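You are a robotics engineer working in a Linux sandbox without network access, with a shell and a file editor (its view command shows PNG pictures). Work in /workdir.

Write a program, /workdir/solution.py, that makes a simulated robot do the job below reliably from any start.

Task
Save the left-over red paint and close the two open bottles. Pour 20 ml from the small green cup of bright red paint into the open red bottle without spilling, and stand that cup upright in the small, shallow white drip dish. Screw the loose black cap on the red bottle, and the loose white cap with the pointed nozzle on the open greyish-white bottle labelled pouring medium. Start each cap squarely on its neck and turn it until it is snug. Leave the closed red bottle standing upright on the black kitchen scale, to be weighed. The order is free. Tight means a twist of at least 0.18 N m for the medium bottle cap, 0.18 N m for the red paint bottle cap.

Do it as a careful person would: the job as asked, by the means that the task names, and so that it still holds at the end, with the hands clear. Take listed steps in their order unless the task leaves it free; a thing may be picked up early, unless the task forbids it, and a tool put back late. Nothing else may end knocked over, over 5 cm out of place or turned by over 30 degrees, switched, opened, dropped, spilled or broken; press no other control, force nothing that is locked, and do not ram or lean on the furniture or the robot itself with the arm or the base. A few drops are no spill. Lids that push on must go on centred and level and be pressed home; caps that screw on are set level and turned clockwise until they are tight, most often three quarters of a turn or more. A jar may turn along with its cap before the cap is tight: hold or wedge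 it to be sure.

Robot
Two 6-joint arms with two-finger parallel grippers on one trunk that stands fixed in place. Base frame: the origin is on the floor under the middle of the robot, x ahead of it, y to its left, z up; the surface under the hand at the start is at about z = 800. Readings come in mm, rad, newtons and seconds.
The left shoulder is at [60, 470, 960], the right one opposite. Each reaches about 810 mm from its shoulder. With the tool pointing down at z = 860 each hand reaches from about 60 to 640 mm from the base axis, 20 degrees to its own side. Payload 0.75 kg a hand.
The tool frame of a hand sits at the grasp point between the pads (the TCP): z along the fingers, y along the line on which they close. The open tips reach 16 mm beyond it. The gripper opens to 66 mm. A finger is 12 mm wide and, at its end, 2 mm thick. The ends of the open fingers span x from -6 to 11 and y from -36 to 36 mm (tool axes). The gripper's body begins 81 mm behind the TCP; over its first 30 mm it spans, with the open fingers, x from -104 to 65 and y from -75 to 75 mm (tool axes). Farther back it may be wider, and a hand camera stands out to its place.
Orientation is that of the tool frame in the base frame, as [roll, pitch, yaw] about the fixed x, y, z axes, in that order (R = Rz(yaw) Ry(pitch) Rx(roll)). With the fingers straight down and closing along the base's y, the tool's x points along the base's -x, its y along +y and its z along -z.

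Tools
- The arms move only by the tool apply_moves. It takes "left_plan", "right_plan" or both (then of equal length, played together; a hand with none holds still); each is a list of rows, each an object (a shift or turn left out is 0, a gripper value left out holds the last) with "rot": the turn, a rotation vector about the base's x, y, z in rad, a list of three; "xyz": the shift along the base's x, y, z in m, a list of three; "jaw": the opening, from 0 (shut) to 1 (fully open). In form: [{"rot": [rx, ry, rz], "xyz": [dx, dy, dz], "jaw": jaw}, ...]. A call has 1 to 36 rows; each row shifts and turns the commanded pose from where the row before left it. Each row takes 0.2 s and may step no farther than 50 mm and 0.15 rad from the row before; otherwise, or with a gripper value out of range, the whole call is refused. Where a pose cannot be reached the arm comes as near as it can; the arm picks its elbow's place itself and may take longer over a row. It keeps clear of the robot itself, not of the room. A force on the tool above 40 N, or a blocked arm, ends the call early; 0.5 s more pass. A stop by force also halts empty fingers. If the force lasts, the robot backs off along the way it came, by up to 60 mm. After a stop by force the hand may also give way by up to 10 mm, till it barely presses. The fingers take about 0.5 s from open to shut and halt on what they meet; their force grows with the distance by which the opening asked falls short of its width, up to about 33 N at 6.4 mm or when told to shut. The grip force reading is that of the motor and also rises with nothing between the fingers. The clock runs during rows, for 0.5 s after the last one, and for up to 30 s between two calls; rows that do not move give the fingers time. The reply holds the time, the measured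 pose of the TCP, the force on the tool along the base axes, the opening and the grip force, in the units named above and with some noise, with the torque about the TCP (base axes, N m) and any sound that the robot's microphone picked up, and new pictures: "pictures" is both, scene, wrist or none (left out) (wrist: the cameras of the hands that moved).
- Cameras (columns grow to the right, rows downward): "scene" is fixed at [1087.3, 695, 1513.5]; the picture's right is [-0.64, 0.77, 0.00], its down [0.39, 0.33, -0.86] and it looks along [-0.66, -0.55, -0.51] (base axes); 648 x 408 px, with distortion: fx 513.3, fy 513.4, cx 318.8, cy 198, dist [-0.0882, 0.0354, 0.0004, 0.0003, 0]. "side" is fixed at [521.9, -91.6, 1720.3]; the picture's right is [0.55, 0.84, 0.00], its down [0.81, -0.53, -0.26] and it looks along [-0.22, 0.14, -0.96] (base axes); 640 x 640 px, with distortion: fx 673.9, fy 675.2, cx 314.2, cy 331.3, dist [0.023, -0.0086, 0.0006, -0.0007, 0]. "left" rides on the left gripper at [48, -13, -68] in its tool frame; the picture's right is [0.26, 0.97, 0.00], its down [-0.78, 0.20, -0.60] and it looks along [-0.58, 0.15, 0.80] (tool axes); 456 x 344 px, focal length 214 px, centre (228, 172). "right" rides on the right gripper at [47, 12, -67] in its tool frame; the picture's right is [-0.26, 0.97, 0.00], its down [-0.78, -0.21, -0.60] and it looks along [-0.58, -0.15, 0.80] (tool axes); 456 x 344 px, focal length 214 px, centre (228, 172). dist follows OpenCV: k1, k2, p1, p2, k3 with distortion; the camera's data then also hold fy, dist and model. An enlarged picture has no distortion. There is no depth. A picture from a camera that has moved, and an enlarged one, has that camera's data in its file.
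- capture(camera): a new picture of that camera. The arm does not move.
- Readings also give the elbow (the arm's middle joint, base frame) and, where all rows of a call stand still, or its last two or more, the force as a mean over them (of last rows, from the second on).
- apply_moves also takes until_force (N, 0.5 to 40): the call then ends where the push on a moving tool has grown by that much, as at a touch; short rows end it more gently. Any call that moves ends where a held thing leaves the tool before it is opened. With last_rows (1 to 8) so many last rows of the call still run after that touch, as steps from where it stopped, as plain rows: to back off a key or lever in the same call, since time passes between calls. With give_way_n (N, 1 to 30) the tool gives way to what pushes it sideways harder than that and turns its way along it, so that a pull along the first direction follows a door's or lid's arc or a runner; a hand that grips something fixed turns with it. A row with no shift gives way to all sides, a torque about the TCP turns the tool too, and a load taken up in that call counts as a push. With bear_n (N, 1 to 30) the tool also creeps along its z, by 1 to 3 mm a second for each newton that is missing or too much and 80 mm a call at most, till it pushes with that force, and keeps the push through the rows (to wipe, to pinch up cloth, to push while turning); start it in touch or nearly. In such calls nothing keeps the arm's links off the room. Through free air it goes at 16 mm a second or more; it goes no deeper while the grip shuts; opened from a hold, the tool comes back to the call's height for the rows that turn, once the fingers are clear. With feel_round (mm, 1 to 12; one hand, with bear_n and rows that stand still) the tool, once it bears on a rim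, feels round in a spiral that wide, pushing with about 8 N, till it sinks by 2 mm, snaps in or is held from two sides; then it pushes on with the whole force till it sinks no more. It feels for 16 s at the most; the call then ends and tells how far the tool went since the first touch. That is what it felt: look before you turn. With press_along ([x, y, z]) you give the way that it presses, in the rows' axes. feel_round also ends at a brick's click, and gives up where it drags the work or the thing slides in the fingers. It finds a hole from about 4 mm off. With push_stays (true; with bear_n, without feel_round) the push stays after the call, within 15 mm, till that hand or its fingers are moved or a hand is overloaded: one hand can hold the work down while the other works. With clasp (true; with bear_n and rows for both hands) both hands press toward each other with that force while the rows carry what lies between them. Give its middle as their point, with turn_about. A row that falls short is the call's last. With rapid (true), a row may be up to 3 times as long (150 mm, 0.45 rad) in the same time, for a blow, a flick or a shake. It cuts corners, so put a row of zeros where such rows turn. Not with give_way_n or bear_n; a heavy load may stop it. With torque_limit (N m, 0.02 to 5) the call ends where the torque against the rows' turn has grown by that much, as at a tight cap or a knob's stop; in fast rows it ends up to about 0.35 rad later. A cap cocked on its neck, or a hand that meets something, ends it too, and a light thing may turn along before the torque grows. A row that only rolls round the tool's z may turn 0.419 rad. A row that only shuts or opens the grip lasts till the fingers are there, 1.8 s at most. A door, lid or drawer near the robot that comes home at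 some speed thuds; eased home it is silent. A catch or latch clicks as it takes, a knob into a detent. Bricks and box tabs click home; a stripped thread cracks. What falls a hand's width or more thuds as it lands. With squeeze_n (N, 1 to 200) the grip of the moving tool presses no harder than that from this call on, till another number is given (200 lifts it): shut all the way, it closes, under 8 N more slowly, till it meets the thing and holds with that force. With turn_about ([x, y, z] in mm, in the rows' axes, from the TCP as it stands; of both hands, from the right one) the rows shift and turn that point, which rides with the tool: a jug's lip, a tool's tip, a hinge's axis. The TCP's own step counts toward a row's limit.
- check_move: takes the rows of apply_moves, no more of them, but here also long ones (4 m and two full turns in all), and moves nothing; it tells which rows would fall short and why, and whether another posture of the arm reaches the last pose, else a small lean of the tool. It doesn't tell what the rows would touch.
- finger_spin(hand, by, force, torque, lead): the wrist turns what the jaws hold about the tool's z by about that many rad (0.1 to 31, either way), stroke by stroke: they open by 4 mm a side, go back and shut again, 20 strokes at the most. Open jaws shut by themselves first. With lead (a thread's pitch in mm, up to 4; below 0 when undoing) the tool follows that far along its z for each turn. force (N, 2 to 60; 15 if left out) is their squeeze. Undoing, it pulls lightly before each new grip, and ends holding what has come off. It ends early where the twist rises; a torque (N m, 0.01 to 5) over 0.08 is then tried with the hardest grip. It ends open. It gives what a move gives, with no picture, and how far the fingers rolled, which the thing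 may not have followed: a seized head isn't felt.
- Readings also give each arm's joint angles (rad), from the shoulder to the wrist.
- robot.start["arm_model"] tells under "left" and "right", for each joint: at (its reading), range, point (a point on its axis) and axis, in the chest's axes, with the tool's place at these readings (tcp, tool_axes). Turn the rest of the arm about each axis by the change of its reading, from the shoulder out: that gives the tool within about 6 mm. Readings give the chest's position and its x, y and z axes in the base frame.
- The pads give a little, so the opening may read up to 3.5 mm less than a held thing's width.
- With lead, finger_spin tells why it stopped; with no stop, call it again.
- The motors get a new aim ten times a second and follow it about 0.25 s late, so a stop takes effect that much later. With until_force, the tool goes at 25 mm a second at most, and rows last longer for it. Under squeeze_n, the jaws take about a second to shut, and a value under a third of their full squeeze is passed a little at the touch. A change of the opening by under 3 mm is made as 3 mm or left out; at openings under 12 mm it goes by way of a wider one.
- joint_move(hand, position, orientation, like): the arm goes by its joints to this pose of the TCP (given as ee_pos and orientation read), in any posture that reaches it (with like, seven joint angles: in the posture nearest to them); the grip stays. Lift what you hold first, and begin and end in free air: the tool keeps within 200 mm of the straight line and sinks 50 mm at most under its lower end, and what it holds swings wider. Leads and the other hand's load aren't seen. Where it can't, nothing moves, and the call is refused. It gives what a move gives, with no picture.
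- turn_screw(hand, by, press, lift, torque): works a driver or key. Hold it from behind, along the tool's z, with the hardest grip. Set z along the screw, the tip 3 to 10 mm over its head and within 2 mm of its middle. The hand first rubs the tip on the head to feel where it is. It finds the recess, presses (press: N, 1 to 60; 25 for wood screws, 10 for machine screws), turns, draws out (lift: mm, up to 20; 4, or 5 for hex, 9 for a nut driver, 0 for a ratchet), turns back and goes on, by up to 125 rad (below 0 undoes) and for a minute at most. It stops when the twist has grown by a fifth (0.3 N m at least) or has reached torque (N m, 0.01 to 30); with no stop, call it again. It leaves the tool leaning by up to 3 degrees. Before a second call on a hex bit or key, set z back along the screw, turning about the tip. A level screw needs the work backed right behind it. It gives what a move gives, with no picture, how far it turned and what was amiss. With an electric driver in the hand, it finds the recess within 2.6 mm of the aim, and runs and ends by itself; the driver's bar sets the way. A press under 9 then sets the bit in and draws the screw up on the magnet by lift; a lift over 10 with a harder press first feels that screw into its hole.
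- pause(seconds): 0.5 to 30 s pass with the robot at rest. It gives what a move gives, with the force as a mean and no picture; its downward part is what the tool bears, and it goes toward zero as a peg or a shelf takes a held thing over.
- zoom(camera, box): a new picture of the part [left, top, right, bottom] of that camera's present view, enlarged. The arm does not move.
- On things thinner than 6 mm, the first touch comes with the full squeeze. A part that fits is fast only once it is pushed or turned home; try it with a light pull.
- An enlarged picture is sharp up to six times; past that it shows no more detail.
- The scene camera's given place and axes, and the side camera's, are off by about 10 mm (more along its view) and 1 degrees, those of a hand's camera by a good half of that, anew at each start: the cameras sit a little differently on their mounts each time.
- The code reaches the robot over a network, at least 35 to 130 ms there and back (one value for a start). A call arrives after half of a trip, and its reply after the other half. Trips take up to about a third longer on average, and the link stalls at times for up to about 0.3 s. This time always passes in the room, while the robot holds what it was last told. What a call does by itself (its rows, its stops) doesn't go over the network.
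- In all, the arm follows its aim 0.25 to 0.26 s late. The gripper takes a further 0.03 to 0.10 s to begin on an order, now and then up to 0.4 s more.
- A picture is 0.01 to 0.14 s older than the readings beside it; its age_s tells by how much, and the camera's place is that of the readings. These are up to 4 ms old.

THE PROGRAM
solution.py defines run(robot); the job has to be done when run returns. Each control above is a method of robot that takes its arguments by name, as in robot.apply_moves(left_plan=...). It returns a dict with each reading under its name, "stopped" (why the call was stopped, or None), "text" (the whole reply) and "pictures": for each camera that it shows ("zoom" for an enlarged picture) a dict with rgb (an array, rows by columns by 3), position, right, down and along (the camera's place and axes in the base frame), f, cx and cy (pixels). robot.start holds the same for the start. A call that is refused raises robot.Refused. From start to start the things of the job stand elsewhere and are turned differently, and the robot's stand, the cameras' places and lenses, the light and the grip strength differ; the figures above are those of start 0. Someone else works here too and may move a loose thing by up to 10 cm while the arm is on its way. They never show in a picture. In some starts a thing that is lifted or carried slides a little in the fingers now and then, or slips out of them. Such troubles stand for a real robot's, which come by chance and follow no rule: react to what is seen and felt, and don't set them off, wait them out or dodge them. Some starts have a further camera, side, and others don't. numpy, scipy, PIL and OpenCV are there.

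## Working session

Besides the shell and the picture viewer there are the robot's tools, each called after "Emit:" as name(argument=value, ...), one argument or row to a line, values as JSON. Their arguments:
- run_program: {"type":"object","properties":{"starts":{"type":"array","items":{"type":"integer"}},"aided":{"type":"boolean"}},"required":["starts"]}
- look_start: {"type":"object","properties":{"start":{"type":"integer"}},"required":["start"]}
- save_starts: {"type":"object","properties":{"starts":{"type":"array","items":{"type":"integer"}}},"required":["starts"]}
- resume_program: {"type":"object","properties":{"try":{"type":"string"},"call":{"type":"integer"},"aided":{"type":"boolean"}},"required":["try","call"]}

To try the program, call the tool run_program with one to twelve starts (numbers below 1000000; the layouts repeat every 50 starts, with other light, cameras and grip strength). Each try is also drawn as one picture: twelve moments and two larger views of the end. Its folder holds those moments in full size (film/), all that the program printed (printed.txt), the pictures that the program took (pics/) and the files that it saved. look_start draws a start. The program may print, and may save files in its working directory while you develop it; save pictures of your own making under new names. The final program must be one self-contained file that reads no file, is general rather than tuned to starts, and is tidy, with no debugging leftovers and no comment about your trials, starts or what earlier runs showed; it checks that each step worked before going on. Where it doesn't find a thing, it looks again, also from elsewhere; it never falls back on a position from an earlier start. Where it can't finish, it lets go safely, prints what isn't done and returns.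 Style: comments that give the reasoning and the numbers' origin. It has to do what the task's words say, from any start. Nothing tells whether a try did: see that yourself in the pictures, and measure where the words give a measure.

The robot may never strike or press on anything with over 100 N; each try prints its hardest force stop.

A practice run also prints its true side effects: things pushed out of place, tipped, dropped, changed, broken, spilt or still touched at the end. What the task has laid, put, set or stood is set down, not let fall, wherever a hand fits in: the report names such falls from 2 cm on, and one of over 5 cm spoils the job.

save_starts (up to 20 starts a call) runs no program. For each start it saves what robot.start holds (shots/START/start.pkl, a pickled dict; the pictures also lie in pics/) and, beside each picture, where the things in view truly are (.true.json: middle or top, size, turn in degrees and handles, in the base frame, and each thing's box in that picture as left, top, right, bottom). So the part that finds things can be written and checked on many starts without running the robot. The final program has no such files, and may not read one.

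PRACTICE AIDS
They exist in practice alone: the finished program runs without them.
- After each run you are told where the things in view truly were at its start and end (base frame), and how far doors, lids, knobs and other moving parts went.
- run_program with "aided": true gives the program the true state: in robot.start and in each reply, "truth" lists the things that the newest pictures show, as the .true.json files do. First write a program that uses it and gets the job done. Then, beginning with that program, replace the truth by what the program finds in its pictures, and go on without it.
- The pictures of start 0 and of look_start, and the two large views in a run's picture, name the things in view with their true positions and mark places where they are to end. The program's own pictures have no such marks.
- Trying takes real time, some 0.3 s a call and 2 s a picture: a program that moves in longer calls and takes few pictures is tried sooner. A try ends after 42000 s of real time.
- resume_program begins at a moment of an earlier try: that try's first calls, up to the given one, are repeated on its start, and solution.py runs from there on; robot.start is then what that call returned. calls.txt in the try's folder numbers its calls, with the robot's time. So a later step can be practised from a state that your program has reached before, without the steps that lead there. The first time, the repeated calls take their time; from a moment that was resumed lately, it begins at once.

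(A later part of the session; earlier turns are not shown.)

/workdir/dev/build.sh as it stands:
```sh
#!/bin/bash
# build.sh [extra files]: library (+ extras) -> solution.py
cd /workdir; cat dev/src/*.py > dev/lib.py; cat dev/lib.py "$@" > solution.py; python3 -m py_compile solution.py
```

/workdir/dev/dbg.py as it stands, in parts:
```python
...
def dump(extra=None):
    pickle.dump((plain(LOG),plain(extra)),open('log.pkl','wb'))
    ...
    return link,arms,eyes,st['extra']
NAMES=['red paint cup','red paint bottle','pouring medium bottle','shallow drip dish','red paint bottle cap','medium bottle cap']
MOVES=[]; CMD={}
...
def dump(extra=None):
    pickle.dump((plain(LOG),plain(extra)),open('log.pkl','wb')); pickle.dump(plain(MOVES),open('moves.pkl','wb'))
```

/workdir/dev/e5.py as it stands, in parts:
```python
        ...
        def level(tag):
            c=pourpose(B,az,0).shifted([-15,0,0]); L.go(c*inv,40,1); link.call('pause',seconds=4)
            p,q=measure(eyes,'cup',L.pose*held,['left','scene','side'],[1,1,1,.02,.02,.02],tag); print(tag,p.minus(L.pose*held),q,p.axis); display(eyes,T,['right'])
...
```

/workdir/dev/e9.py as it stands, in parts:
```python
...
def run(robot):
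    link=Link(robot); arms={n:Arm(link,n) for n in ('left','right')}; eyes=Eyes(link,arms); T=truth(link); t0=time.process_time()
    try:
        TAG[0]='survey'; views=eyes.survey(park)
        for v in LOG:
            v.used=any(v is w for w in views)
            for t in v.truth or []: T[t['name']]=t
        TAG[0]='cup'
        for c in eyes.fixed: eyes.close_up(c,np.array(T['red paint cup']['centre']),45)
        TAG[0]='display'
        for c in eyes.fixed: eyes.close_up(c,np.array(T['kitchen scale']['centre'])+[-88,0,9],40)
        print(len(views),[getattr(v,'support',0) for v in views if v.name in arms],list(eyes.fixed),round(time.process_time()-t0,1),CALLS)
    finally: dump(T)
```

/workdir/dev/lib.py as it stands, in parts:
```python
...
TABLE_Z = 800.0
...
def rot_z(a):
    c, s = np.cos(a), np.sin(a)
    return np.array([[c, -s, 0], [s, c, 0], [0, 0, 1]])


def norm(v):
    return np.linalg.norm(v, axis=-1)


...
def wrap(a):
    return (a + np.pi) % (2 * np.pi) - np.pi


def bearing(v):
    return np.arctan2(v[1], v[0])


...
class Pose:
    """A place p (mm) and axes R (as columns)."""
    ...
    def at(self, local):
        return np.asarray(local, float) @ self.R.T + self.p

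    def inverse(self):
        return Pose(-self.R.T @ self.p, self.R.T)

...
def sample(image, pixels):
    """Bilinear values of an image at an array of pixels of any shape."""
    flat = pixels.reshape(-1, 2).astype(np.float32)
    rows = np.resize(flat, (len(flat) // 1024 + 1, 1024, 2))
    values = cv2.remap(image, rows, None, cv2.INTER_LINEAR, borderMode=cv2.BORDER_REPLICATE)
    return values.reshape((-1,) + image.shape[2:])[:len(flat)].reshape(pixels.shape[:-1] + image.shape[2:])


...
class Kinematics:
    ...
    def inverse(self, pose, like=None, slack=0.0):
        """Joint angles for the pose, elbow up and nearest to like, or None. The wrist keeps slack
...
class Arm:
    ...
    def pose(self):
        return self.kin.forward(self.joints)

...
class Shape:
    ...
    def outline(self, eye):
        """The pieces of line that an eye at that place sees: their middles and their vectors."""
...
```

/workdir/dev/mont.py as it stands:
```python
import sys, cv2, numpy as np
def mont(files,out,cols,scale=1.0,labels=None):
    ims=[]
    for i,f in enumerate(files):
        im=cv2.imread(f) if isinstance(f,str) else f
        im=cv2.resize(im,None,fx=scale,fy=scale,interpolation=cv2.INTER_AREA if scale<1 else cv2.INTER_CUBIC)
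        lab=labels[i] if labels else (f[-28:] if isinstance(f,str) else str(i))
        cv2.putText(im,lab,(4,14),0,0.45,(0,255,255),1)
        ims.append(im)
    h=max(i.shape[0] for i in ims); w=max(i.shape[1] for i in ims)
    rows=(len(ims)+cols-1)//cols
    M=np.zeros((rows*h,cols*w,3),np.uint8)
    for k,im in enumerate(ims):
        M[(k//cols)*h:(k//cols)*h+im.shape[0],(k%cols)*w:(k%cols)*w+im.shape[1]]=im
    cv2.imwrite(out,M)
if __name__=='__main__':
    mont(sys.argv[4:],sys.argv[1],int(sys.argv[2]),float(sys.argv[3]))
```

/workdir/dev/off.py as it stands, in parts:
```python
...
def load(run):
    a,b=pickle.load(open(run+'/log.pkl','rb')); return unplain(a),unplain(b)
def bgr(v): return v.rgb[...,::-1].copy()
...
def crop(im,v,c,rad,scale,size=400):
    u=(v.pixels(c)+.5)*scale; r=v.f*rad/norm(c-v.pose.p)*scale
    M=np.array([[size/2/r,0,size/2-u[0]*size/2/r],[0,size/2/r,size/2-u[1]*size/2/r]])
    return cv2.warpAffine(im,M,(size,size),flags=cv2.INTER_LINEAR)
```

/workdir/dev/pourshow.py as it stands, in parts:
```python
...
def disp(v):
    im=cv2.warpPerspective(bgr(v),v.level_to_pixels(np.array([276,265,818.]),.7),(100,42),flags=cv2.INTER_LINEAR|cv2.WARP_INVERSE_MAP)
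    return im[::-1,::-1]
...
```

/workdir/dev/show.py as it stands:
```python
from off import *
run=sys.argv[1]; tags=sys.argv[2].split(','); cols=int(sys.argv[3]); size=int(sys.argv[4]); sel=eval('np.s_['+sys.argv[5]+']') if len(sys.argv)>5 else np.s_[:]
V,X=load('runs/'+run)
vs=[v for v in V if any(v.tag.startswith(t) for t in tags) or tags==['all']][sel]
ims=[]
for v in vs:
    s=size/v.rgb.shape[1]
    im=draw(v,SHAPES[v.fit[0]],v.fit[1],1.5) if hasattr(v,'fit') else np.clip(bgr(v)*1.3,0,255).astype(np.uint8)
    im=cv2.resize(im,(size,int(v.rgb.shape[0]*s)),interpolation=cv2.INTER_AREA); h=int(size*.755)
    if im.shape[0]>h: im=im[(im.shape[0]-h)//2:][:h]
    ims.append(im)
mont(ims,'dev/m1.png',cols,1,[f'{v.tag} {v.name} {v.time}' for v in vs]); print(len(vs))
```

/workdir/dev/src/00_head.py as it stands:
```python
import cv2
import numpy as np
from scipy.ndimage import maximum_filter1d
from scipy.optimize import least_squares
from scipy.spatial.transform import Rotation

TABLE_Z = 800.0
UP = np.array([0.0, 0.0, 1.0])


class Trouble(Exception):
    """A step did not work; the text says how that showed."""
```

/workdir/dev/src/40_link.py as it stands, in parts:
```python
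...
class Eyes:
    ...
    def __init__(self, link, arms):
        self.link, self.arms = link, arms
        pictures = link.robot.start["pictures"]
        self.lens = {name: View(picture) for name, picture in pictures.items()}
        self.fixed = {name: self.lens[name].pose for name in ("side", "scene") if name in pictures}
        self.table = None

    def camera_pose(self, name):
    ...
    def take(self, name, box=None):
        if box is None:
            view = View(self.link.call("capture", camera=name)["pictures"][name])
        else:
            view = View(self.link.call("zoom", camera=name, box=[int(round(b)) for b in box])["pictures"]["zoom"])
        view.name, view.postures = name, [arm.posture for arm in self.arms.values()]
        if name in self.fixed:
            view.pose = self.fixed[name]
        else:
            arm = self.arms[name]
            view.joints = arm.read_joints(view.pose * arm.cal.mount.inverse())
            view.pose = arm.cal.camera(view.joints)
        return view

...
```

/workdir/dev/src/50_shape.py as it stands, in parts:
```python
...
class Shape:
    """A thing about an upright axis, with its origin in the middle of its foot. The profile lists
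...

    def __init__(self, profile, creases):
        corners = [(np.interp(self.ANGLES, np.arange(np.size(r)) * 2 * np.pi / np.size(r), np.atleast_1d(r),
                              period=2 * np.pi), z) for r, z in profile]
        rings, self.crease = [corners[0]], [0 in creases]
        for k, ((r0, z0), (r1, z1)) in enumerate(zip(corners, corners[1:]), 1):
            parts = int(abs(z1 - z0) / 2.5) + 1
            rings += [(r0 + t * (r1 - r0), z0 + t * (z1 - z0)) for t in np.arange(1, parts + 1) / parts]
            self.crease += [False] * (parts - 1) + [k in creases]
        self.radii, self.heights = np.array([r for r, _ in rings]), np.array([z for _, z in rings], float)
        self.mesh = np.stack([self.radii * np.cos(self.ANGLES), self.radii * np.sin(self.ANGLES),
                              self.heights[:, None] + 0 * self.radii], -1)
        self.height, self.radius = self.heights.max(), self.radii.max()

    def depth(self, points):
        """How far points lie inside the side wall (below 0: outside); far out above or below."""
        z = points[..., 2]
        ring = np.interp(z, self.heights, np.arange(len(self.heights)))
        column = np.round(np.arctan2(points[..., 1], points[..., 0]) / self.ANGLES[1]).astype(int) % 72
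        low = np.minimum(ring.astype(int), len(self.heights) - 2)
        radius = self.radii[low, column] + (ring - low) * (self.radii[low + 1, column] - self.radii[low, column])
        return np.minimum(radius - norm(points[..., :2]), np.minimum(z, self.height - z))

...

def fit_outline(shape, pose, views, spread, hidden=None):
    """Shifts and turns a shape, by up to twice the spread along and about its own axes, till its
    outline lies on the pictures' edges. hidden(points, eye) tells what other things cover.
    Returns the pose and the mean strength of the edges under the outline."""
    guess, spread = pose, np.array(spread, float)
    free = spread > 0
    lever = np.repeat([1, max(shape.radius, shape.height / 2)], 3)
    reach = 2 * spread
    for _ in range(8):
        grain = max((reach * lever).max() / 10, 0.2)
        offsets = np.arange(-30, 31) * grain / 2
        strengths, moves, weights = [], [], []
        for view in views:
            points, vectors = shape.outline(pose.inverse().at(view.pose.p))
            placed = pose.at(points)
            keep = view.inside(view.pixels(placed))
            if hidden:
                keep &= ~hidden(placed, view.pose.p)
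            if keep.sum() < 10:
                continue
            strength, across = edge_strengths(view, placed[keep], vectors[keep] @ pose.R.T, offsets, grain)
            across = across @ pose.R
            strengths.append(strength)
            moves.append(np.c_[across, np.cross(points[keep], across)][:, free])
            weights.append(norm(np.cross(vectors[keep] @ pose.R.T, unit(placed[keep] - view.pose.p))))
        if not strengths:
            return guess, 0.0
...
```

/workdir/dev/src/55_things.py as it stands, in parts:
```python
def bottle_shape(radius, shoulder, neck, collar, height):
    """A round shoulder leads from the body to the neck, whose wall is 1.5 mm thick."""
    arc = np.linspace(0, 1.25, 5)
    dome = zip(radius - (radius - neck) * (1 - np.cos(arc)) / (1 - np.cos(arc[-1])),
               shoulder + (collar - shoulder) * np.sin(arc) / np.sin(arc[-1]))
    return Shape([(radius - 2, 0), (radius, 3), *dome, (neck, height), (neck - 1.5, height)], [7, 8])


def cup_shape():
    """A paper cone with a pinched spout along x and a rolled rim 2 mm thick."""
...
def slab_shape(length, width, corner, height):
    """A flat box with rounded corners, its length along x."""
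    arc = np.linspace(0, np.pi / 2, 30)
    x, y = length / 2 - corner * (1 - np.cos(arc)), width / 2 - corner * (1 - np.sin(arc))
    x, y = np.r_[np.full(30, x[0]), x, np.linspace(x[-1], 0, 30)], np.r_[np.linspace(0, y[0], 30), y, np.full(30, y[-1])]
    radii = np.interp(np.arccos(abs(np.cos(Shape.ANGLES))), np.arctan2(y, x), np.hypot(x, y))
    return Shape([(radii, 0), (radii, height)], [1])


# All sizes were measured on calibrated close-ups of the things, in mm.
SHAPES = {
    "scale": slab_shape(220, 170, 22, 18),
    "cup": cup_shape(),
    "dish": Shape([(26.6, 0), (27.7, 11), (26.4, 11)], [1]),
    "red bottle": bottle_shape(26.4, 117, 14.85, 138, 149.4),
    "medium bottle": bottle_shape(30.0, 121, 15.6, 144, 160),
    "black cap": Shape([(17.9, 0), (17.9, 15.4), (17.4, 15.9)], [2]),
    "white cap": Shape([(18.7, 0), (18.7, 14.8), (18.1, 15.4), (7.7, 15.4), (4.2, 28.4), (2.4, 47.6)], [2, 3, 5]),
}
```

View /workdir/dev/m1.png

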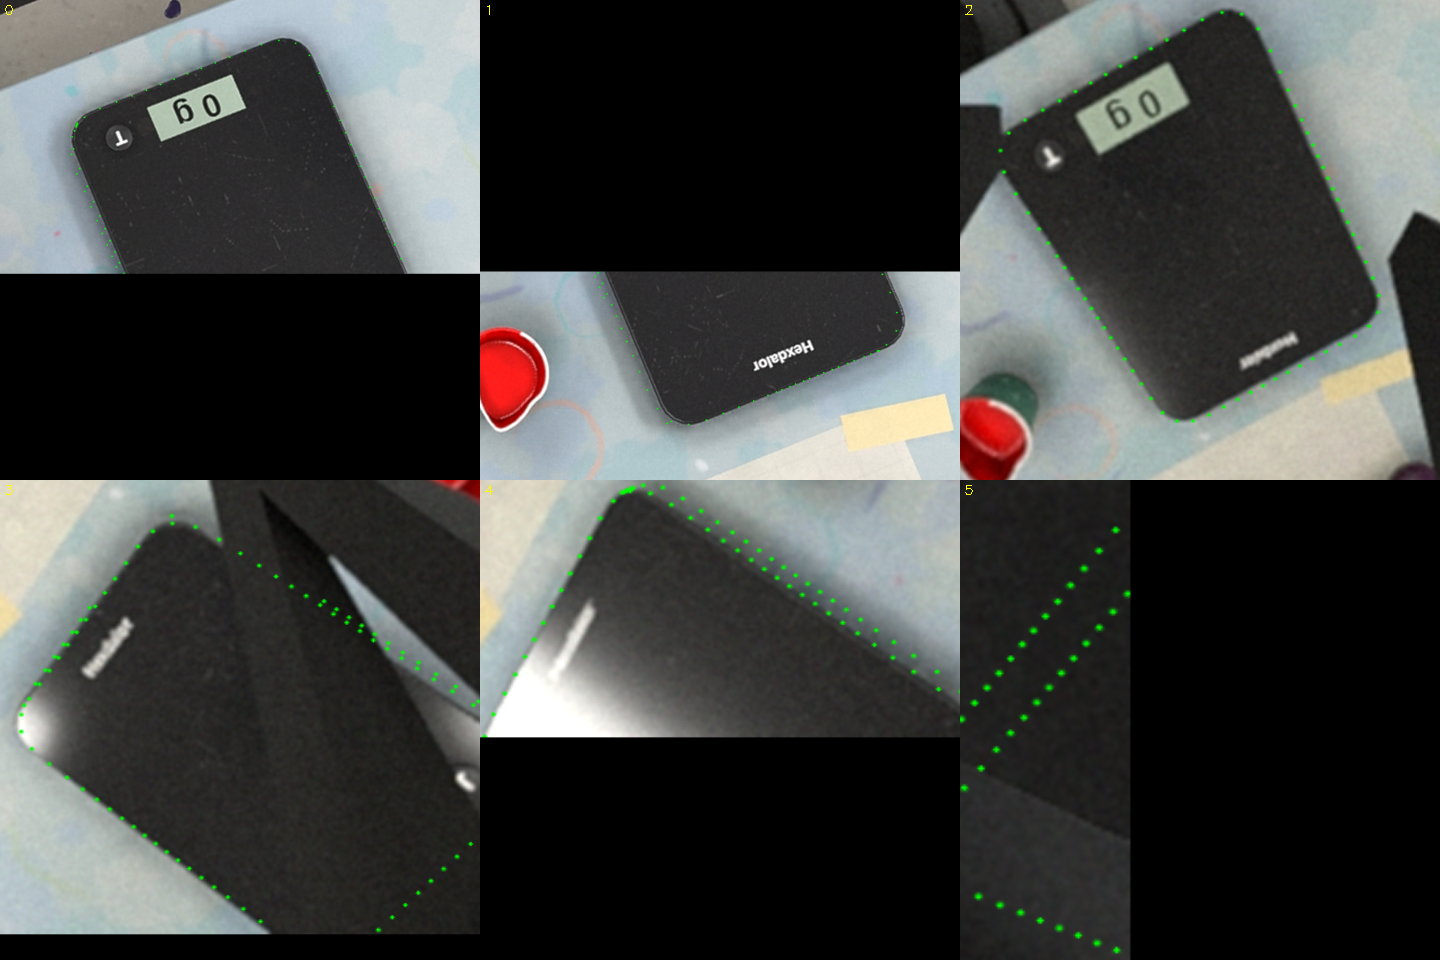

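```bash
cd /workdir; sed -i 's/return Shape(\[(radii, 0), (radii, height)\], \[1\])/return Shape([(radii - 14, 0), (radii, height - 4), (radii, height)], [2])/; s/"""A flat box with rounded corners, its length along x."""/"""A plate with rounded corners on a recessed foot, its length along x."""/' dev/src/55_things.py
cat > dev/src/60_find.py <<'E'
# ---------------------------------------------------------------- finding things

def edge_field(view):
    """Edge strengths (0 to 1) as vectors at twice the edges' angles, so that clutter cancels out."""
    if not hasattr(view, "edges"):
        scale = view.f / max(view.pose.p[2] - TABLE_Z, 150)  # pixels a mm, roughly
        blur = max(0.7, 0.6 * scale)
        tones = np.log(cv2.GaussianBlur(view.rgb.astype(np.float32), None, blur) + 20)
        gy, gx = np.gradient(tones * (2.5 * blur / np.sqrt(3)), axis=(0, 1))
        xx, yy, xy = (gx * gx).sum(2), (gy * gy).sum(2), (gx * gy).sum(2)
        step = np.sqrt(xx + yy) + 1e-4
        field = np.stack([xx - yy, 2 * xy], -1) / (step * (step + 0.06))[..., None]
        view.edges = cv2.GaussianBlur(field.astype(np.float32), None, scale)
    return view.edges


def edge_scores(shape, pose, shifts, views):
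    """For each shift of a shape, how well the pictures' edges run along its outline."""
    total, cover = np.zeros(len(shifts)), np.ones(len(shifts))
    for view in views:
        if not view.inside(view.pixels(pose.at(shape.mesh[[0, -1], ::18]) + shifts[::37, None, None])).any():
            continue
        points, vectors = shape.outline(pose.inverse().at(view.pose.p))
        points, vectors = (a[::len(a) // 60 + 1] for a in (pose.at(points), vectors @ pose.R.T))
        tangent = view.pixels(points + vectors) - view.pixels(points)
        weight, angle = norm(tangent) / norm(tangent).sum(), 2 * np.arctan2(tangent[:, 1], tangent[:, 0])
        pixels = view.pixels(points + shifts[:, None])
        inside = view.inside(pixels)
        along = -(sample(edge_field(view), pixels) * np.c_[np.cos(angle), np.sin(angle)]).sum(-1)
        total += along * inside @ weight
        cover += inside @ weight
    return total / cover
E
dev/build.sh; cat > dev/t.py <<'E'
from off import *
from scipy.ndimage import maximum_filter
TRUE={'scale':'kitchen scale','cup':'red paint cup','dish':'shallow drip dish','red bottle':'red paint bottle','medium bottle':'pouring medium bottle','black cap':'red paint bottle cap','white cap':'medium bottle cap'}
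g=np.arange(-48,49,4.); sh=np.stack(np.meshgrid(g,g,[0],indexing='ij'),-1).reshape(-1,3)
for run in sorted(glob.glob('runs/023*'))[:int(sys.argv[1])]:
    V,T=load(run); vs=[v for v in V if getattr(v,'used',0) and v.name not in sys.argv[2:]]
    for n,t in TRUE.items():
        t0=time.time()
        M=np.block([[edge_scores(SHAPES[n],Pose([x,y,800]),sh,vs).reshape(25,25) for y in range(-450,451,100)] for x in range(250,751,100)])
        pk=np.argwhere(M==maximum_filter(M,9)); pk=pk[np.argsort(-M[tuple(pk.T)])][:4]
        xy=pk*4+[202,-498]; d=norm(xy-T[t]['centre'][:2])
        print(run[-7:],'%-14s'%n,' | '.join('%.2f %s'%(M[tuple(p)],'TRUE' if e<9 else c) for p,e,c in zip(pk,d,xy)),round(time.time()-t0,1))
E
python3 dev/t.py 3; python3 dev/t.py 2 side
```

```text
_start0 scale          0.53 TRUE | 0.23 [350 422] | 0.21 [382 422] | 0.19 [794  34] 2.0
_start0 cup            0.32 TRUE | 0.24 [646 302] | 0.17 [690 222] | 0.16 [778 302] 1.8
_start0 dish           0.36 TRUE | 0.30 [494  90] | 0.27 [686 214] | 0.21 [646 306] 1.6
_start0 red bottle     0.30 TRUE | 0.20 [494 -54] | 0.18 [ 502 -430] | 0.15 [ 514 -482] 2.1
_start0 medium bottle  0.25 TRUE | 0.20 [266 -30] | 0.12 [ 658 -478] | 0.11 [ 502 -434] 2.1
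_start0 black cap      0.43 TRUE | 0.37 [ 378 -250] | 0.27 [574 162] | 0.21 [498  98] 1.5
_start0 white cap      0.37 TRUE | 0.30 [ 366 -142] | 0.19 [574 162] | 0.17 [498  94] 1.8
start12 scale          0.49 TRUE | 0.29 [346 246] | 0.27 [418 246] | 0.25 [346 418] 1.9
start12 cup            0.40 TRUE | 0.25 [646 294] | 0.21 [686 214] | 0.15 [726  38] 1.8
start12 dish           0.33 [378  50] | 0.32 TRUE | 0.28 [ 586 -166] | 0.27 [682 214] 1.5
start12 red bottle     0.45 TRUE | 0.19 [ 474 -286] | 0.17 [ 510 -418] | 0.16 [378  42] 2.0
start12 medium bottle  0.26 TRUE | 0.20 [326 -70] | 0.16 [ 502 -350] | 0.14 [ 510 -402] 2.0
start12 black cap      0.49 TRUE | 0.36 [ 366 -250] | 0.24 [546 182] | 0.21 [290 314] 1.4
start12 white cap      0.37 [ 358 -142] | 0.33 TRUE | 0.17 [546 182] | 0.15 [374  46] 1.8
start21 scale          0.50 TRUE | 0.25 [342 422] | 0.24 [378 422] | 0.19 [786  34] 1.8
start21 cup            0.35 TRUE | 0.30 [642 306] | 0.19 [682 222] | 0.16 [726  50] 1.6
start21 dish           0.41 TRUE | 0.31 [678 218] | 0.30 [410  82] | 0.26 [642 310] 1.5
start21 red bottle     0.38 TRUE | 0.18 [510 -78] | 0.15 [ 510 -458] | 0.15 [770 302] 2.0
start21 medium bottle  0.26 TRUE | 0.19 [354 -42] | 0.15 [534 494] | 0.14 [ 510 -386] 2.1
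start21 black cap      0.41 [ 370 -246] | 0.40 TRUE | 0.27 [590 166] | 0.23 [634 306] 1.4
start21 white cap      0.42 TRUE | 0.29 [ 358 -138] | 0.19 [590 166] | 0.15 [286 190] 1.8
_start0 scale          0.52 TRUE | 0.24 [350 422] | 0.22 [378 422] | 0.21 [310 250] 1.7
_start0 cup            0.31 TRUE | 0.23 [646 302] | 0.17 [690 222] | 0.16 [778 302] 1.6
_start0 dish           0.34 TRUE | 0.30 [494  90] | 0.26 [686 218] | 0.20 [302 194] 1.4
_start0 red bottle     0.28 TRUE | 0.19 [494 -54] | 0.18 [ 502 -430] | 0.15 [ 514 -482] 1.9
_start0 medium bottle  0.25 TRUE | 0.17 [270 -26] | 0.12 [ 658 -478] | 0.12 [ 502 -434] 1.9
_start0 black cap      0.42 TRUE | 0.35 [ 378 -250] | 0.27 [574 162] | 0.21 [474 186] 1.3
_start0 white cap      0.36 TRUE | 0.29 [ 366 -142] | 0.18 [574 162] | 0.17 [474 186] 1.7
start12 scale          0.48 TRUE | 0.29 [346 246] | 0.26 [418 246] | 0.24 [310 246] 1.6
start12 cup            0.39 TRUE | 0.24 [642 294] | 0.22 [686 214] | 0.14 [726  38] 1.5
start12 dish           0.31 [382  46] | 0.30 TRUE | 0.28 [ 586 -166] | 0.27 [678 214] 1.3
start12 red bottle     0.43 TRUE | 0.18 [ 474 -286] | 0.17 [ 510 -418] | 0.16 [378  42] 1.7
start12 medium bottle  0.25 TRUE | 0.19 [326 -70] | 0.17 [ 502 -350] | 0.14 [522 366] 1.8
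start12 black cap      0.47 TRUE | 0.34 [ 366 -250] | 0.24 [542 182] | 0.21 [674 210] 1.2
start12 white cap      0.35 [ 358 -142] | 0.32 TRUE | 0.16 [542 182] | 0.15 [290 182] 1.5
```

```bash
cd /workdir; cat dev/e5.py; echo ------; cat runs/015_start3/solution.py | sed -n '/^def run/,$p' | cut -c1-330; echo -----; cat runs/017_start3/solution.py | sed -n '/^def run/,$p' | cut -c1-330; cat runs/017_start3/printed.txt | cut -c1-200 | head -30
```

```text
PHI=np.radians(180)
def run(robot):
    link,arms,eyes,(T,W,cmd,held,az)=load_state(robot,'/workdir/runs/015_start3/state_pour.pkl'); CMD.update(cmd); L,R=arms['left'],arms['right']
    try:
        B=W['red bottle']; mouth=B.at([0,0,149.4]); LIP=lip_of(PHI); inv=held.inverse()
        def level(tag):
            c=pourpose(B,az,0).shifted([-15,0,0]); L.go(c*inv,40,1); link.call('pause',seconds=4)
            p,q=measure(eyes,'cup',L.pose*held,['left','scene','side'],[1,1,1,.02,.02,.02],tag); print(tag,p.minus(L.pose*held),q,p.axis); display(eyes,T,['right'])
        L.line(L.pose.shifted([-20,0,0]),30); level('level0'); L.go(pourpose(B,az,0)*inv,40,1); t0=0
        for t in (40,44,47,50,53,56,59,62,65,68):
            tilt_to(L,B,az,held,t0,t); t0=t
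            now=L.pose*held; print(t,'tilt %.1f'%np.degrees(np.arccos(now.axis[2])),'lip',now.at(LIP)-mouth,now.p-pourpose(B,az,np.radians(t)).p)
            if t<45: continue
            for k in range(3):
                TAG[0]='pour%d'%t; eyes.close_up('right',mouth-heading(az)*10,36); display(eyes,T,['right']); link.call('pause',seconds=.5+k*k*.4)
        tilt_to(L,B,az,held,t0,0,15)
        level('level1')
    finally: dump()
------
def run(robot):
    link,arms,eyes,(T,W,cmd)=load_state(robot,'/workdir/runs/012_start3/state_cup.pkl'); CMD.update(cmd); L,R=arms['left'],arms['right']
    try:
        C=W['cup']; Rg=rot_z(PHI)@rot_y(np.pi-.6); grip=Pose(np.array([-2,0.8,26])-Rg@[3,0,9],Rg)
        L.line(L.pose.shifted([0,0,90])); g=C*grip; L.swing(L.kin.inverse(g.shifted([0,0,80]),L.joints)); L.go(g.shifted([0,0,55]),within=2)
        TAG[0]='look'; eyes.look(L); C,q=measure(eyes,'cup',C,['left'],[2,2,0,0,0,.05]); print(C.minus(W['cup']),q)
        g=C*grip; L.go(g,50); L.jaws(0,8); rep(L,'shut'); held=L.pose.inverse()*C
        L.go(g.shifted([0,0,180]),60,3)
        B=W['red bottle']; mouth=B.at([0,0,149.4]); az=np.radians(5); LIP=lip_of(PHI)
        inv=held.inverse(); L.line(pourpose(B,az,0,0,8,phi=PHI)*inv,60); L.settle(pourpose(B,az,0,0,8,phi=PHI)*inv,1.5)
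        o=next(o for o in (aimed(R,mouth,d,np.radians(88),0.05,0) for d in range(260,500,20)) if R.kin.inverse(o,slack=8) is not None)
        R.swing(R.kin.inverse(o.shifted([0,-60,80]))); R.swing(R.kin.inverse(o)); TAG[0]='look'; v=eyes.look(R)
        for t in (10,20): L.line(pourpose(B,az,np.radians(t),0,6,phi=PHI)*inv,30)
        TAG[0]='look'; eyes.look(L)
        p,q=measure(eyes,'cup',L.pose*held,['left','scene','right'],[1,1,1,.02,.02,.02]); print('in hand',p.minus(L.pose*held),q); held=L.pose.inverse()*p; inv=held.inverse()
        save_state('pour',link,arms,eyes,(T,W,CMD,held,az))
        for t in (32,38,42,46,52,60):
            c=pourpose(B,az,np.radians(t),3,3,phi=PHI); L.line(c*inv,40,rest=0)
            now=L.pose*held; print(t,'tilt %.1f'%np.degrees(np.arccos(now.axis[2])),'lip',now.at(LIP)-mouth,link.readings['time_s'])
            for k in range(1 if t<39 else 4):
                TAG[0]='pour%d'%t; eyes.close_up('right',mouth-heading(az)*15,42); display(eyes,T,['right']); link.call('pause',seconds=.5+k*k*.4)
        for t in (35,20): L.line(pourpose(B,az,np.radians(t),4,6,phi=PHI)*inv,60)
        TAG[0]='pour end'; eyes.close_up('right',mouth-heading(az)*15,42); display(eyes,T,['right'])
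    finally: dump()
-----
def run(robot):
    link,arms,eyes,(T,W,cmd,held,az)=load_state(robot,'/workdir/runs/015_start3/state_pour.pkl'); CMD.update(cmd); L,R=arms['left'],arms['right']
    try:
        B=W['red bottle']; mouth=B.at([0,0,149.4]); LIP=lip_of(PHI); inv=held.inverse()
        def level(tag):
            c=pourpose(B,az,0).shifted([-15,0,0]); L.go(c*inv,40,1); link.call('pause',seconds=4)
            p,q=measure(eyes,'cup',L.pose*held,['left','scene','side'],[1,1,1,.02,.02,.02],tag); print(tag,p.minus(L.pose*held),q,p.axis); display(eyes,T,['right'])
        L.line(L.pose.shifted([-20,0,0]),30); level('level0'); L.go(pourpose(B,az,0)*inv,40,1); t0=0
        for t in (40,44,47,50,53,56,59,62,65,68):
            tilt_to(L,B,az,held,t0,t); t0=t
            now=L.pose*held; print(t,'tilt %.1f'%np.degrees(np.arccos(now.axis[2])),'lip',now.at(LIP)-mouth,now.p-pourpose(B,az,np.radians(t)).p)
            if t<45: continue
            for k in range(3):
                TAG[0]='pour%d'%t; eyes.close_up('right',mouth-heading(az)*10,36); display(eyes,T,['right']); link.call('pause',seconds=.5+k*k*.4)
        tilt_to(L,B,az,held,t0,0,15)
        level('level1')
    finally: dump()
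level0 [-1.59 -0.99 -0.36 -0.03  0.01  0.01] 0.5227808232585788 [0.01 0.03 1.  ]
40 tilt 40.0 lip [ 9.07  2.69 24.51] [ 2.12  1.9  -1.74]
44 tilt 44.3 lip [ 8.18  1.74 20.87] [ 1.12  0.92 -2.29]
47 tilt 47.2 lip [ 8.24  1.01 19.06] [ 1.2   0.45 -2.46]
50 tilt 50.7 lip [ 7.04  0.66 16.16] [-0.09  0.09 -3.15]
53 tilt 53.4 lip [ 6.07  1.01 14.49] [-0.95  0.2  -3.89]
56 tilt 56.0 lip [ 6.69  1.02 16.22] [-0.29  0.43 -1.26]
59 tilt 59.1 lip [ 6.21  0.78 15.34] [-0.76  0.14 -0.79]
62 tilt 61.9 lip [ 6.56  0.98 15.22] [-0.41  0.38 -0.39]
65 tilt 65.1 lip [ 7.67  0.84 13.26] [ 0.72  0.02 -0.87]
68 tilt 68.1 lip [ 6.43  0.73 12.6 ] [-0.54  0.17 -0.32]
level1 [-0.09 -0.81 -0.99 -0.02 -0.02  0.01] 0.5623790758618417 [-0.02  0.02  1.  ]
```

```bash
cd /workdir; python3 dev/show.py 017_start3 pour 5 330 ::2; cp dev/m1.png dev/m2.png;  python3 - <<'E'
import sys; sys.path.insert(0,'/workdir/dev')
from off import *
ims=[];lab=[]
for run in sorted(glob.glob('runs/023*')):
    V,T=load(run)
    for v in V:
        if v.tag=='cup' and v.name=='scene':
            ims.append(crop(np.clip(bgr(v)*1.2,0,255).astype(np.uint8),v,np.array(T['red paint cup']['centre']),45,1,275)); lab.append(run[-7:])
mont(ims,'dev/m1.png',6,1,lab)
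a=cv2.imread('dev/m2.png');b=cv2.imread('dev/m1.png'); cv2.imwrite('dev/m1.png',np.r_[a,b])
E
```

```text
12
```

View /workdir/dev/m1.png

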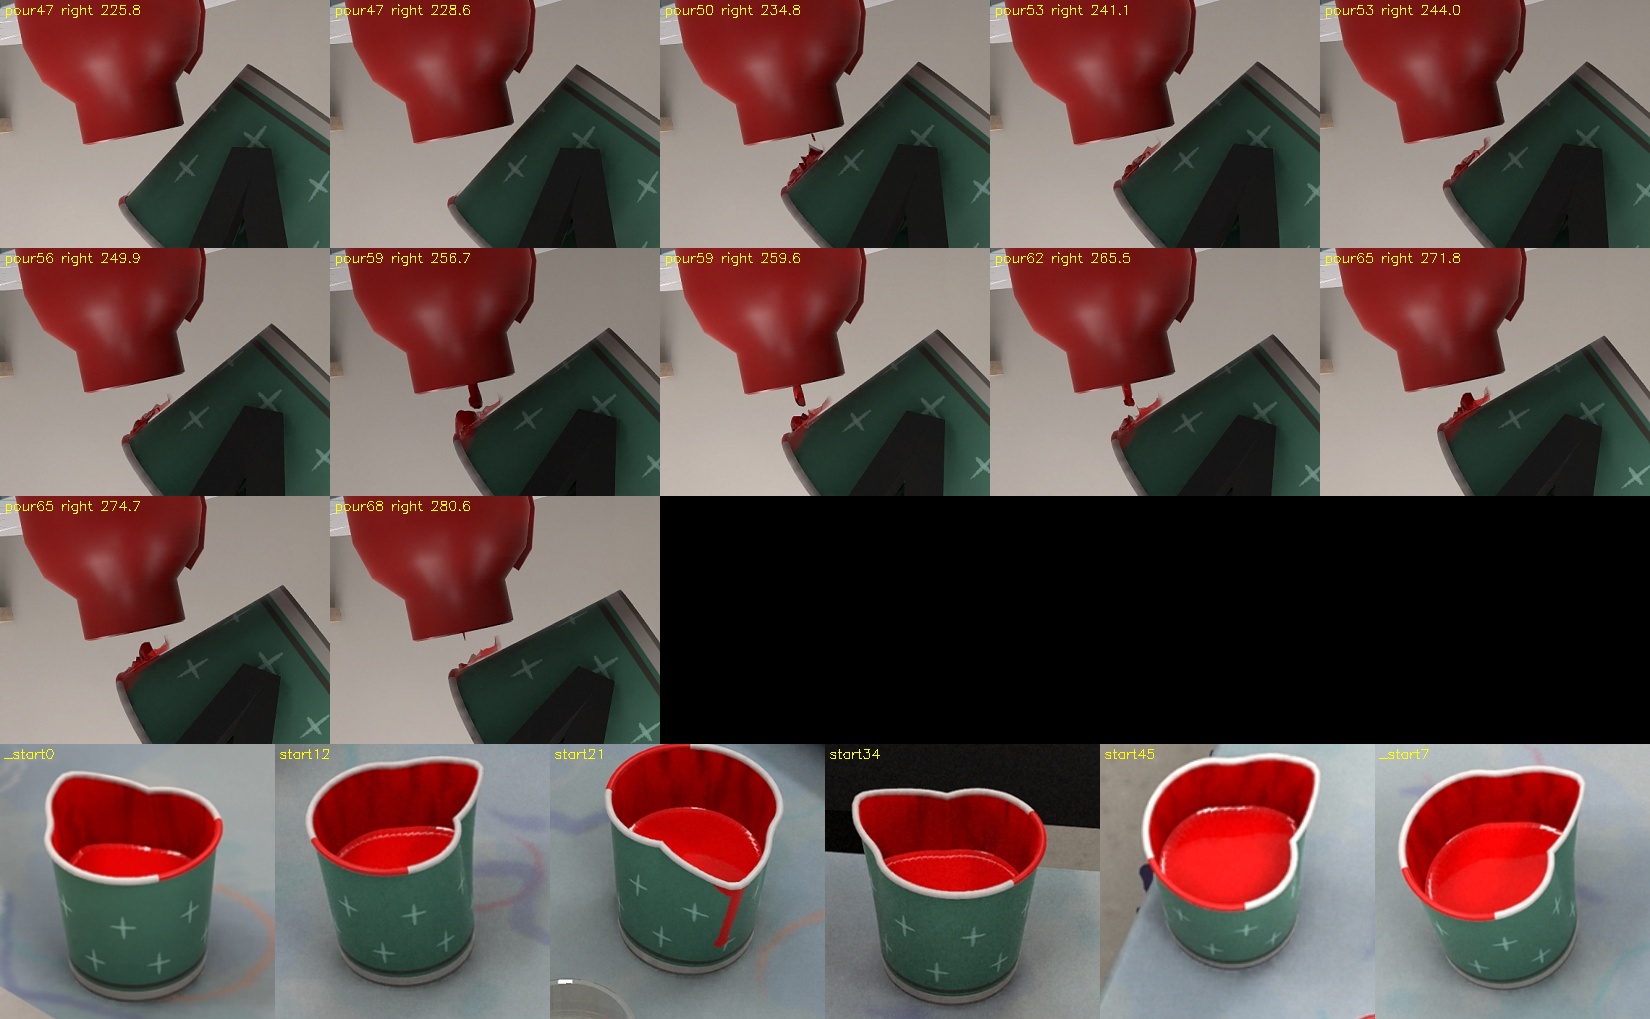

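```bash
cd /workdir; python3 - <<'E'
p='dev/src/50_shape.py'; s=open(p).read()
s=s.replace('''    def __init__(self, profile, creases):
''','''    def __init__(self, profile, creases):
        self.profile, self.creases = profile, creases
''')
s=s.replace('''    def depth(self, points):''','''    def topped(self, cap, level):
        """This shape with a cap on it, whose foot is at that level."""
        below = [(r, z) for r, z in self.profile if z < level]
        below.append((np.interp(level, self.heights, self.radii[:, 0]), level))
        return Shape(below + [(r, z + level) for r, z in cap.profile], [k + len(below) for k in cap.creases])

    def depth(self, points):''')
s=s.replace('''def fit_outline(shape, pose, views, spread, hidden=None):''','''def fit_outline(shape, pose, views, spread, hidden):''')
s=s.replace('''hidden(points, eye) tells what other things cover.''','''hidden(points, view) tells what other things cover.''')
s=s.replace('''            keep = view.inside(view.pixels(placed))
            if hidden:
                keep &= ~hidden(placed, view.pose.p)
''','''            keep = ~hidden(placed, view)
''')
open(p,'w').write(s)
p='dev/src/55_things.py'; s=open(p).read()
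i=s.index('# All sizes were')
s=s[:i]+'''class Thing:
    """Something on the table: its shape, the kinds of colour that it shows, how high above its foot
    the fingertips go to grip it and with what force (N), and its pose once that is known."""

    def __init__(self, name, shape, tones, grip=None, squeeze=None):
        self.name, self.shape, self.tones, self.grip, self.squeeze = name, shape, tones, grip, squeeze
        self.pose = None

    @property
    def round(self):
        return np.ptp(self.shape.radii, axis=1).max() < 0.1

    def hides(self, points, eye):
        return self.shape.hides(self.pose.inverse().at(points), self.pose.inverse().at(eye))


def job_things():
    """The most striking come first. All sizes were measured on calibrated close-ups, in mm. The
    medium's body leaves only 3 mm a side between the open fingers, so it is taken by the neck;
    the paper cup is taken as lightly as will carry it."""
    return [
        Thing("scale", slab_shape(220, 170, 22, 18), ["dark"]),
        Thing("red bottle", bottle_shape(26.4, 117, 14.85, 138, 149.4), ["red", "dark"], 100, 20),
        Thing("cup", cup_shape(), ["red", "green"], 17, 8),
        Thing("black cap", Shape([(17.9, 0), (17.9, 15.4), (17.4, 15.9)], [2]), ["dark", "red"], 4, 15),
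        Thing("medium bottle", bottle_shape(30.0, 121, 15.6, 144, 160), ["pale"], 146.5, 25),
        Thing("white cap", Shape([(18.7, 0), (18.7, 14.8), (18.1, 15.4), (7.7, 15.4), (4.2, 28.4), (2.4, 47.6)],
                                 [2, 3, 5]), ["pale"], 4, 15),
        Thing("dish", Shape([(26.6, 0), (27.7, 11), (26.4, 11)], [1]), ["pale"]),
    ]


'''
open(p,'w').write(s)
E
cat > dev/src/60_find.py <<'E'
# ---------------------------------------------------------------- finding things

def edge_field(view):
    """Edge strengths (0 to 1) as vectors at twice the edges' angles, so that clutter cancels out."""
    if not hasattr(view, "edges"):
        scale = view.f / max(view.pose.p[2] - TABLE_Z, 150)  # pixels a mm, roughly
        blur = max(0.7, 0.6 * scale)
        tones = np.log(cv2.GaussianBlur(view.rgb.astype(np.float32), None, blur) + 20)
        gy, gx = np.gradient(tones * (2.5 * blur / np.sqrt(3)), axis=(0, 1))
        xx, yy, xy = (gx * gx).sum(2), (gy * gy).sum(2), (gx * gy).sum(2)
        step = np.sqrt(xx + yy) + 1e-4
        field = np.stack([xx - yy, 2 * xy], -1) / (step * (step + 0.06))[..., None]
        view.edges = cv2.GaussianBlur(field.astype(np.float32), None, scale)
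    return view.edges


def edge_scores(shape, pose, shifts, views, hidden=None):
    """For each shift of a shape, how well the pictures' edges run along its outline, and how much
    of the outline is in sight (1 for each picture that shows all of it)."""
    total, sight = np.zeros(len(shifts)), np.zeros(len(shifts))
    for view in views:
        if not view.inside(view.pixels(pose.at(shape.mesh[[0, -1], ::18]) + shifts[::37, None, None])).any():
            continue
        points, vectors = shape.outline(pose.inverse().at(view.pose.p))
        points, vectors = (a[::len(a) // 60 + 1] for a in (pose.at(points), vectors @ pose.R.T))
        tangent = view.pixels(points + vectors) - view.pixels(points)
        weight, angle = norm(tangent) / norm(tangent).sum(), 2 * np.arctan2(tangent[:, 1], tangent[:, 0])
        if hidden:
            weight[hidden(points, view)] = 0
        pixels = view.pixels(points + shifts[:, None])
        inside = view.inside(pixels)
        along = -(sample(edge_field(view), pixels) * np.c_[np.cos(angle), np.sin(angle)]).sum(-1)
        total += along * inside @ weight
        sight += inside @ weight
    return total, sight


def tone_share(thing, pose, views, hidden):
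    """The share of a thing's visible part that has one of its kinds of colour."""
    points = pose.at((thing.shape.mesh[::len(thing.shape.mesh) // 10 + 1, ::6] * [0.75, 0.75, 0.9]).reshape(-1, 3))
    hits = []
    for view in views:
        seen = points[~hidden(points, view)]
        if len(seen):
            rgb = sample(view.rgb, view.pixels(seen)) / view.white + 0.02
            r, g, b = rgb.T
            # The red paint has five times as much red as green or blue, the pink ones about twice.
            kinds = {"red": r > 2.8 * np.maximum(g, b), "green": (g > 1.25 * r) & (g > b), "dark": rgb.max(1) < 0.45,
                     "pale": (rgb.mean(1) > 0.45) & (rgb.min(1) > 0.75 * rgb.max(1))}
            hits += list(np.any([kinds[tone] for tone in thing.tones], 0))
    return np.mean(hits) if hits else 0.0


class World:
    """Where the things are, kept up to date from pictures."""

    # Likeness runs from about 0.2 to 0.5 for a thing that is there, and stays under 0.12 for clutter.
    SURE = 0.14

    def __init__(self, eyes):
        self.eyes = eyes
        self.things = {thing.name: thing for thing in job_things()}

    def others(self, *but):
        return [thing for thing in self.things.values() if thing not in but and thing.pose is not None]

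    def hider(self, thing):
        def hidden(points, view):
            eye, out = view.pose.p, ~view.inside(view.pixels(points))
            for body in view.postures + self.others(thing, self.things["scale"]):
                if not out.all():
                    out[~out] = body.hides(points[~out], eye)
            return out
        return hidden

    def on_surface(self, places):
        """The places, put at the height of the table or of the scale."""
        scale, places = self.things["scale"], np.array(places, float)
        places[..., 2] = TABLE_Z + scale.shape.height - 1
        above = scale.pose is not None and scale.shape.depth(scale.pose.inverse().at(places)) > 0
        places[..., 2] = TABLE_Z + scale.shape.height * above
        return places

    def likeness(self, thing, pose, views):
        """How much the pictures look as if the thing had that pose, and how much of it is in sight."""
        hidden = self.hider(thing)
        (total,), (sight,) = edge_scores(thing.shape, pose, np.zeros((1, 3)), views, hidden)
        return total / (sight + 0.3) * min(1, tone_share(thing, pose, views, hidden) / 0.7), sight

    def search(self, thing, views, low, high):
        """Looks for a standing thing between two corners; says whether it was found."""
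        steps = np.arange(-48.0, 49, 4)
        shifts = np.stack(np.meshgrid(steps, steps, [0], indexing="ij"), -1).reshape(-1, 3)
        known, thing.pose = thing.pose, None
        # The scale's outline only matches within a few degrees; most likely it stands square.
        for yaws in [[0], np.radians(np.arange(-87, 90, 6))][:1 + (thing.name == "scale")]:
            peaks = []
            for x, y, yaw in product(np.arange(low[0] + 50, high[0], 100), np.arange(low[1] + 50, high[1], 100), yaws):
                middle = np.array([x, y, TABLE_Z])
                places = self.on_surface(middle + shifts)
                total, sight = edge_scores(thing.shape, Pose(middle, rot_z(yaw)), places - middle, views)
                score = (total / (sight + 1)).reshape(len(steps), -1)
                peaks += [(score.flat[k], Pose(places[k], rot_z(yaw)))
                          for k in np.flatnonzero(score == maximum_filter(score, 9))]
            poses = [pose for _, pose in sorted(peaks, key=lambda peak: -peak[0])[:12] if self.room_for(thing, pose)]
            poses = sorted(poses, key=lambda pose: -self.likeness(thing, pose, views)[0])[:2]
            if thing.name == "cup":
                poses = [max((pose * Pose([0, 0, 0], rot_z(a)) for a in np.radians(np.arange(0, 360, 20))),
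                             key=lambda turned: self.likeness(thing, turned, views)[0]) for pose in poses]
            poses = [self.fit(thing, pose, views, 3) for pose in poses]
            scores = [self.likeness(thing, pose, views)[0] for pose in poses]
            if max(scores, default=0) > self.SURE:
                thing.pose = poses[np.argmax(scores)]
                return True
        thing.pose = known
        return False

    def room_for(self, thing, pose):
        """Two things can't stand in one place, save the cup in the dish and whatever is on the scale."""
        return all(norm((pose.p - other.pose.p)[:2]) > 0.6 * (thing.shape.radius + other.shape.radius)
                   for other in self.others(thing, self.things["scale"])
                   if {thing.name, other.name} != {"cup", "dish"} and thing.name != "scale")

    def fit(self, thing, pose, views, doubt):
        """The pose of a standing thing, refined by up to twice the doubt (mm)."""
        spread = [doubt, doubt, 0, 0, 0, 0 if thing.round else 2 * doubt / thing.shape.radius]
        return fit_outline(thing.shape, pose, views, spread, self.hider(thing))[0]
E
sed -i 's/from scipy.ndimage import maximum_filter1d/from scipy.ndimage import maximum_filter, maximum_filter1d/; 1i from itertools import product\n' dev/src/00_head.py
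python3 - <<'E'
p='/workdir/dev/src/40_link.py'; s=open(p).read()
s=s.replace('''        view.name, view.postures = name, [arm.posture for arm in self.arms.values()]
''','''        view.name, view.postures = name, [arm.posture for arm in self.arms.values()]
        view.white = self.white[name]
''')
s=s.replace('''        self.table = None
''','''        # The brightest large areas in each camera's picture are the table's pale cloth and paper.
        self.white = {name: np.percentile(view.rgb.mean(2), 85) for name, view in self.lens.items()}
        self.table = None
''')
open(p,'w').write(s)
E
dev/build.sh; cat > dev/tfind.py <<'E'
from off import *
TRUE={'scale':'kitchen scale','cup':'red paint cup','dish':'shallow drip dish','red bottle':'red paint bottle','medium bottle':'pouring medium bottle','black cap':'red paint bottle cap','white cap':'medium bottle cap'}
for run in sorted(glob.glob(sys.argv[1])):
    V,T=load(run); vs=[v for v in V if getattr(v,'used',0) and v.name not in sys.argv[2:]]
    st=pickle.load(open('shots/%s/start.pkl'%run.split('start')[1],'rb'))
    for v in vs: v.white=np.percentile(st['pictures'][v.name]['rgb'].mean(2),85)
    print({v.name:round(v.white) for v in vs},[round(np.percentile(v.rgb.mean(2),85)) for v in vs])
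    W=World(None); t0=time.time(); out=[]
    for n,th in W.things.items():
        ok=W.search(th,vs,(200,-500),(800,500)); t=T[TRUE[n]]
        if not ok: out.append(n+' NOT FOUND'); continue
        out.append('%s %s %.2f/%.2f'%(n[:5],(th.pose.p[:2]-t['centre'][:2]).round().astype(int),W.likeness(th,th.pose,vs)[0],tone_share(th,th.pose,vs,W.hider(th)))+(' %d'%np.degrees(wrap(bearing(th.pose.R[:,0])-np.radians(t['yaw']))) if n=='cup' else ''))
    print(run[-7:],' | '.join(out),round(time.time()-t0))
E
python3 dev/tfind.py 'runs/023*'
```

```text
{'side': 139, 'left': 152, 'right': 138, 'scene': 144} [104, 174, 138, 153, 155, 143, 171, 153, 139, 147, 147, 153, 137, 162, 122, 146]
_start0 scale [3 0] 0.67/0.74 | red b [ 4 -2] 0.51/0.73 | cup [5 3] 0.65/0.74 24 | black [6 0] 0.61/0.75 | mediu [6 1] 0.34/0.99 | white [8 1] 0.40/1.00 | dish [5 2] 0.46/1.00 30
{'side': 154, 'left': 161, 'right': 148, 'scene': 141} [113, 184, 156, 166, 164, 165, 183, 168, 151, 151, 169, 156, 108, 156, 117, 140]
start12 scale [ 0 -3] 0.65/0.73 | red b [-2 -2] 0.62/0.76 | cup [ 0 -3] 0.70/0.88 19 | black [-2 -2] 0.64/0.77 | mediu [-2 -3] 0.35/1.00 | white [-3 -2] 0.49/1.00 | dish [ 0 -4] 0.43/0.86 28
{'side': 147, 'left': 129, 'right': 132, 'scene': 135} [108, 193, 143, 161, 130, 122, 148, 140, 133, 117, 125, 125, 112, 135, 130, 151]
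start21 scale [-3  4] 0.63/0.84 | red b [-2  4] 0.57/0.74 | cup [-4  5] 0.69/0.85 19 | black [-1  4] 0.65/0.86 | mediu [-2  5] 0.35/0.98 | white [-1  5] 0.49/1.00 | dish [-4  5] 0.50/0.99 28
{'side': 165, 'left': 144, 'right': 165, 'scene': 139} [119, 197, 170, 178, 149, 149, 160, 156, 169, 164, 161, 154, 106, 155, 114, 150]
start34 scale [11 -6] 0.61/0.78 | red b [ 6 -5] 0.51/0.68 | cup [ 9 -3] 0.60/0.80 18 | black [ 5 -5] 0.59/0.75 | mediu [ 5 -7] 0.34/0.91 | white [ 3 -5] 0.45/0.87 | dish [ 6 -8] 0.49/1.00 29
{'side': 146, 'left': 145, 'right': 130, 'scene': 148} [153, 178, 128, 183, 152, 148, 143, 137, 153, 140, 158, 146, 140, 161, 183, 197]
start45 scale [-4  5] 0.53/0.59 | red b [0 4] 0.60/0.70 | cup [-3  3] 0.58/0.75 25 | black [0 5] 0.67/0.72 | mediu [3 5] 0.37/0.88 | white [2 5] 0.53/1.00 | dish [-2  6] 0.52/0.99 27
{'side': 147, 'left': 154, 'right': 148, 'scene': 147} [143, 87, 175, 179, 158, 152, 163, 170, 163, 146, 159, 157, 151, 179, 124, 162]
_start7 scale [ 1 -1] 0.64/0.77 | red b [ 2 -1] 0.60/0.71 | cup [ 4 -2] 0.66/0.87 12 | black [ 3 -1] 0.65/0.68 | mediu [ 3 -1] 0.35/0.94 | white [4 0] 0.47/1.00 | dish [2 0] 0.47/1.00 27
```

```bash
cd /workdir; cat > dev/t.py <<'E'
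from off import *
def face(v,c):
    u,w=np.meshgrid(np.arange(-40,40,.2)+.1,np.arange(-22,22,.2)+.1)
    P=c+np.stack([-w,-u,0*u],-1)
    return sample(v.rgb,v.pixels(P))
ims=[];out=[]
for run in ['012_start3','015_start3','016_start3','017_start3']:
    V,T=load('runs/'+run)
    for v in V:
        if v.tag=='display':
            f=face(v,np.array([380-88-2,300-1,818.])); g=f.mean(2)
            m=(g>(np.percentile(g,85)+np.percentile(g,20))/2).astype(np.uint8)
            cs=cv2.findContours(m,cv2.RETR_EXTERNAL,cv2.CHAIN_APPROX_NONE)[0]; c=max(cs,key=cv2.contourArea); r=cv2.minAreaRect(c)
            out.append((run,v.name,r,f))
for o in out[::9]: print(o[:2],np.array(o[2][0])*.2-[40,22],np.array(o[2][1])*.2,round(o[2][2],1))
print(len(out)); pickle.dump(out,open('dev/disp.pkl','wb'))
mont([o[3][40:180,50:350,::-1].copy() for o in out],'dev/m1.png',10,.6)
E
python3 dev/t.py
```

```text
('012_start3', 'scene') [-1.02  0.6 ] [24.29 60.45] 89.7
('012_start3', 'side') [0.07 0.21] [24.14 60.23] 89.7
('012_start3', 'side') [0.07 0.21] [24.14 60.23] 89.7
('012_start3', 'side') [0.08 0.21] [24.15 60.2 ] 89.6
('015_start3', 'right') [-1.9   1.26] [24.32 60.65] 89.8
('015_start3', 'right') [-2.1  1.4] [24.4 60.6] 90.0
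('016_start3', 'right') [-1.4   1.41] [24.34 60.52] 89.7
('016_start3', 'right') [-1.94  1.78] [24.35 60.65] 89.7
('016_start3', 'right') [-2.3  1.6] [24.4 60.6] 90.0
('017_start3', 'right') [-1.55  1.32] [24.39 60.6 ] 89.7
('017_start3', 'right') [-2.1  1.6] [24.4 60.6] 90.0
('017_start3', 'right') [-2.98  1.69] [24.44 60.85] 89.8
106
```

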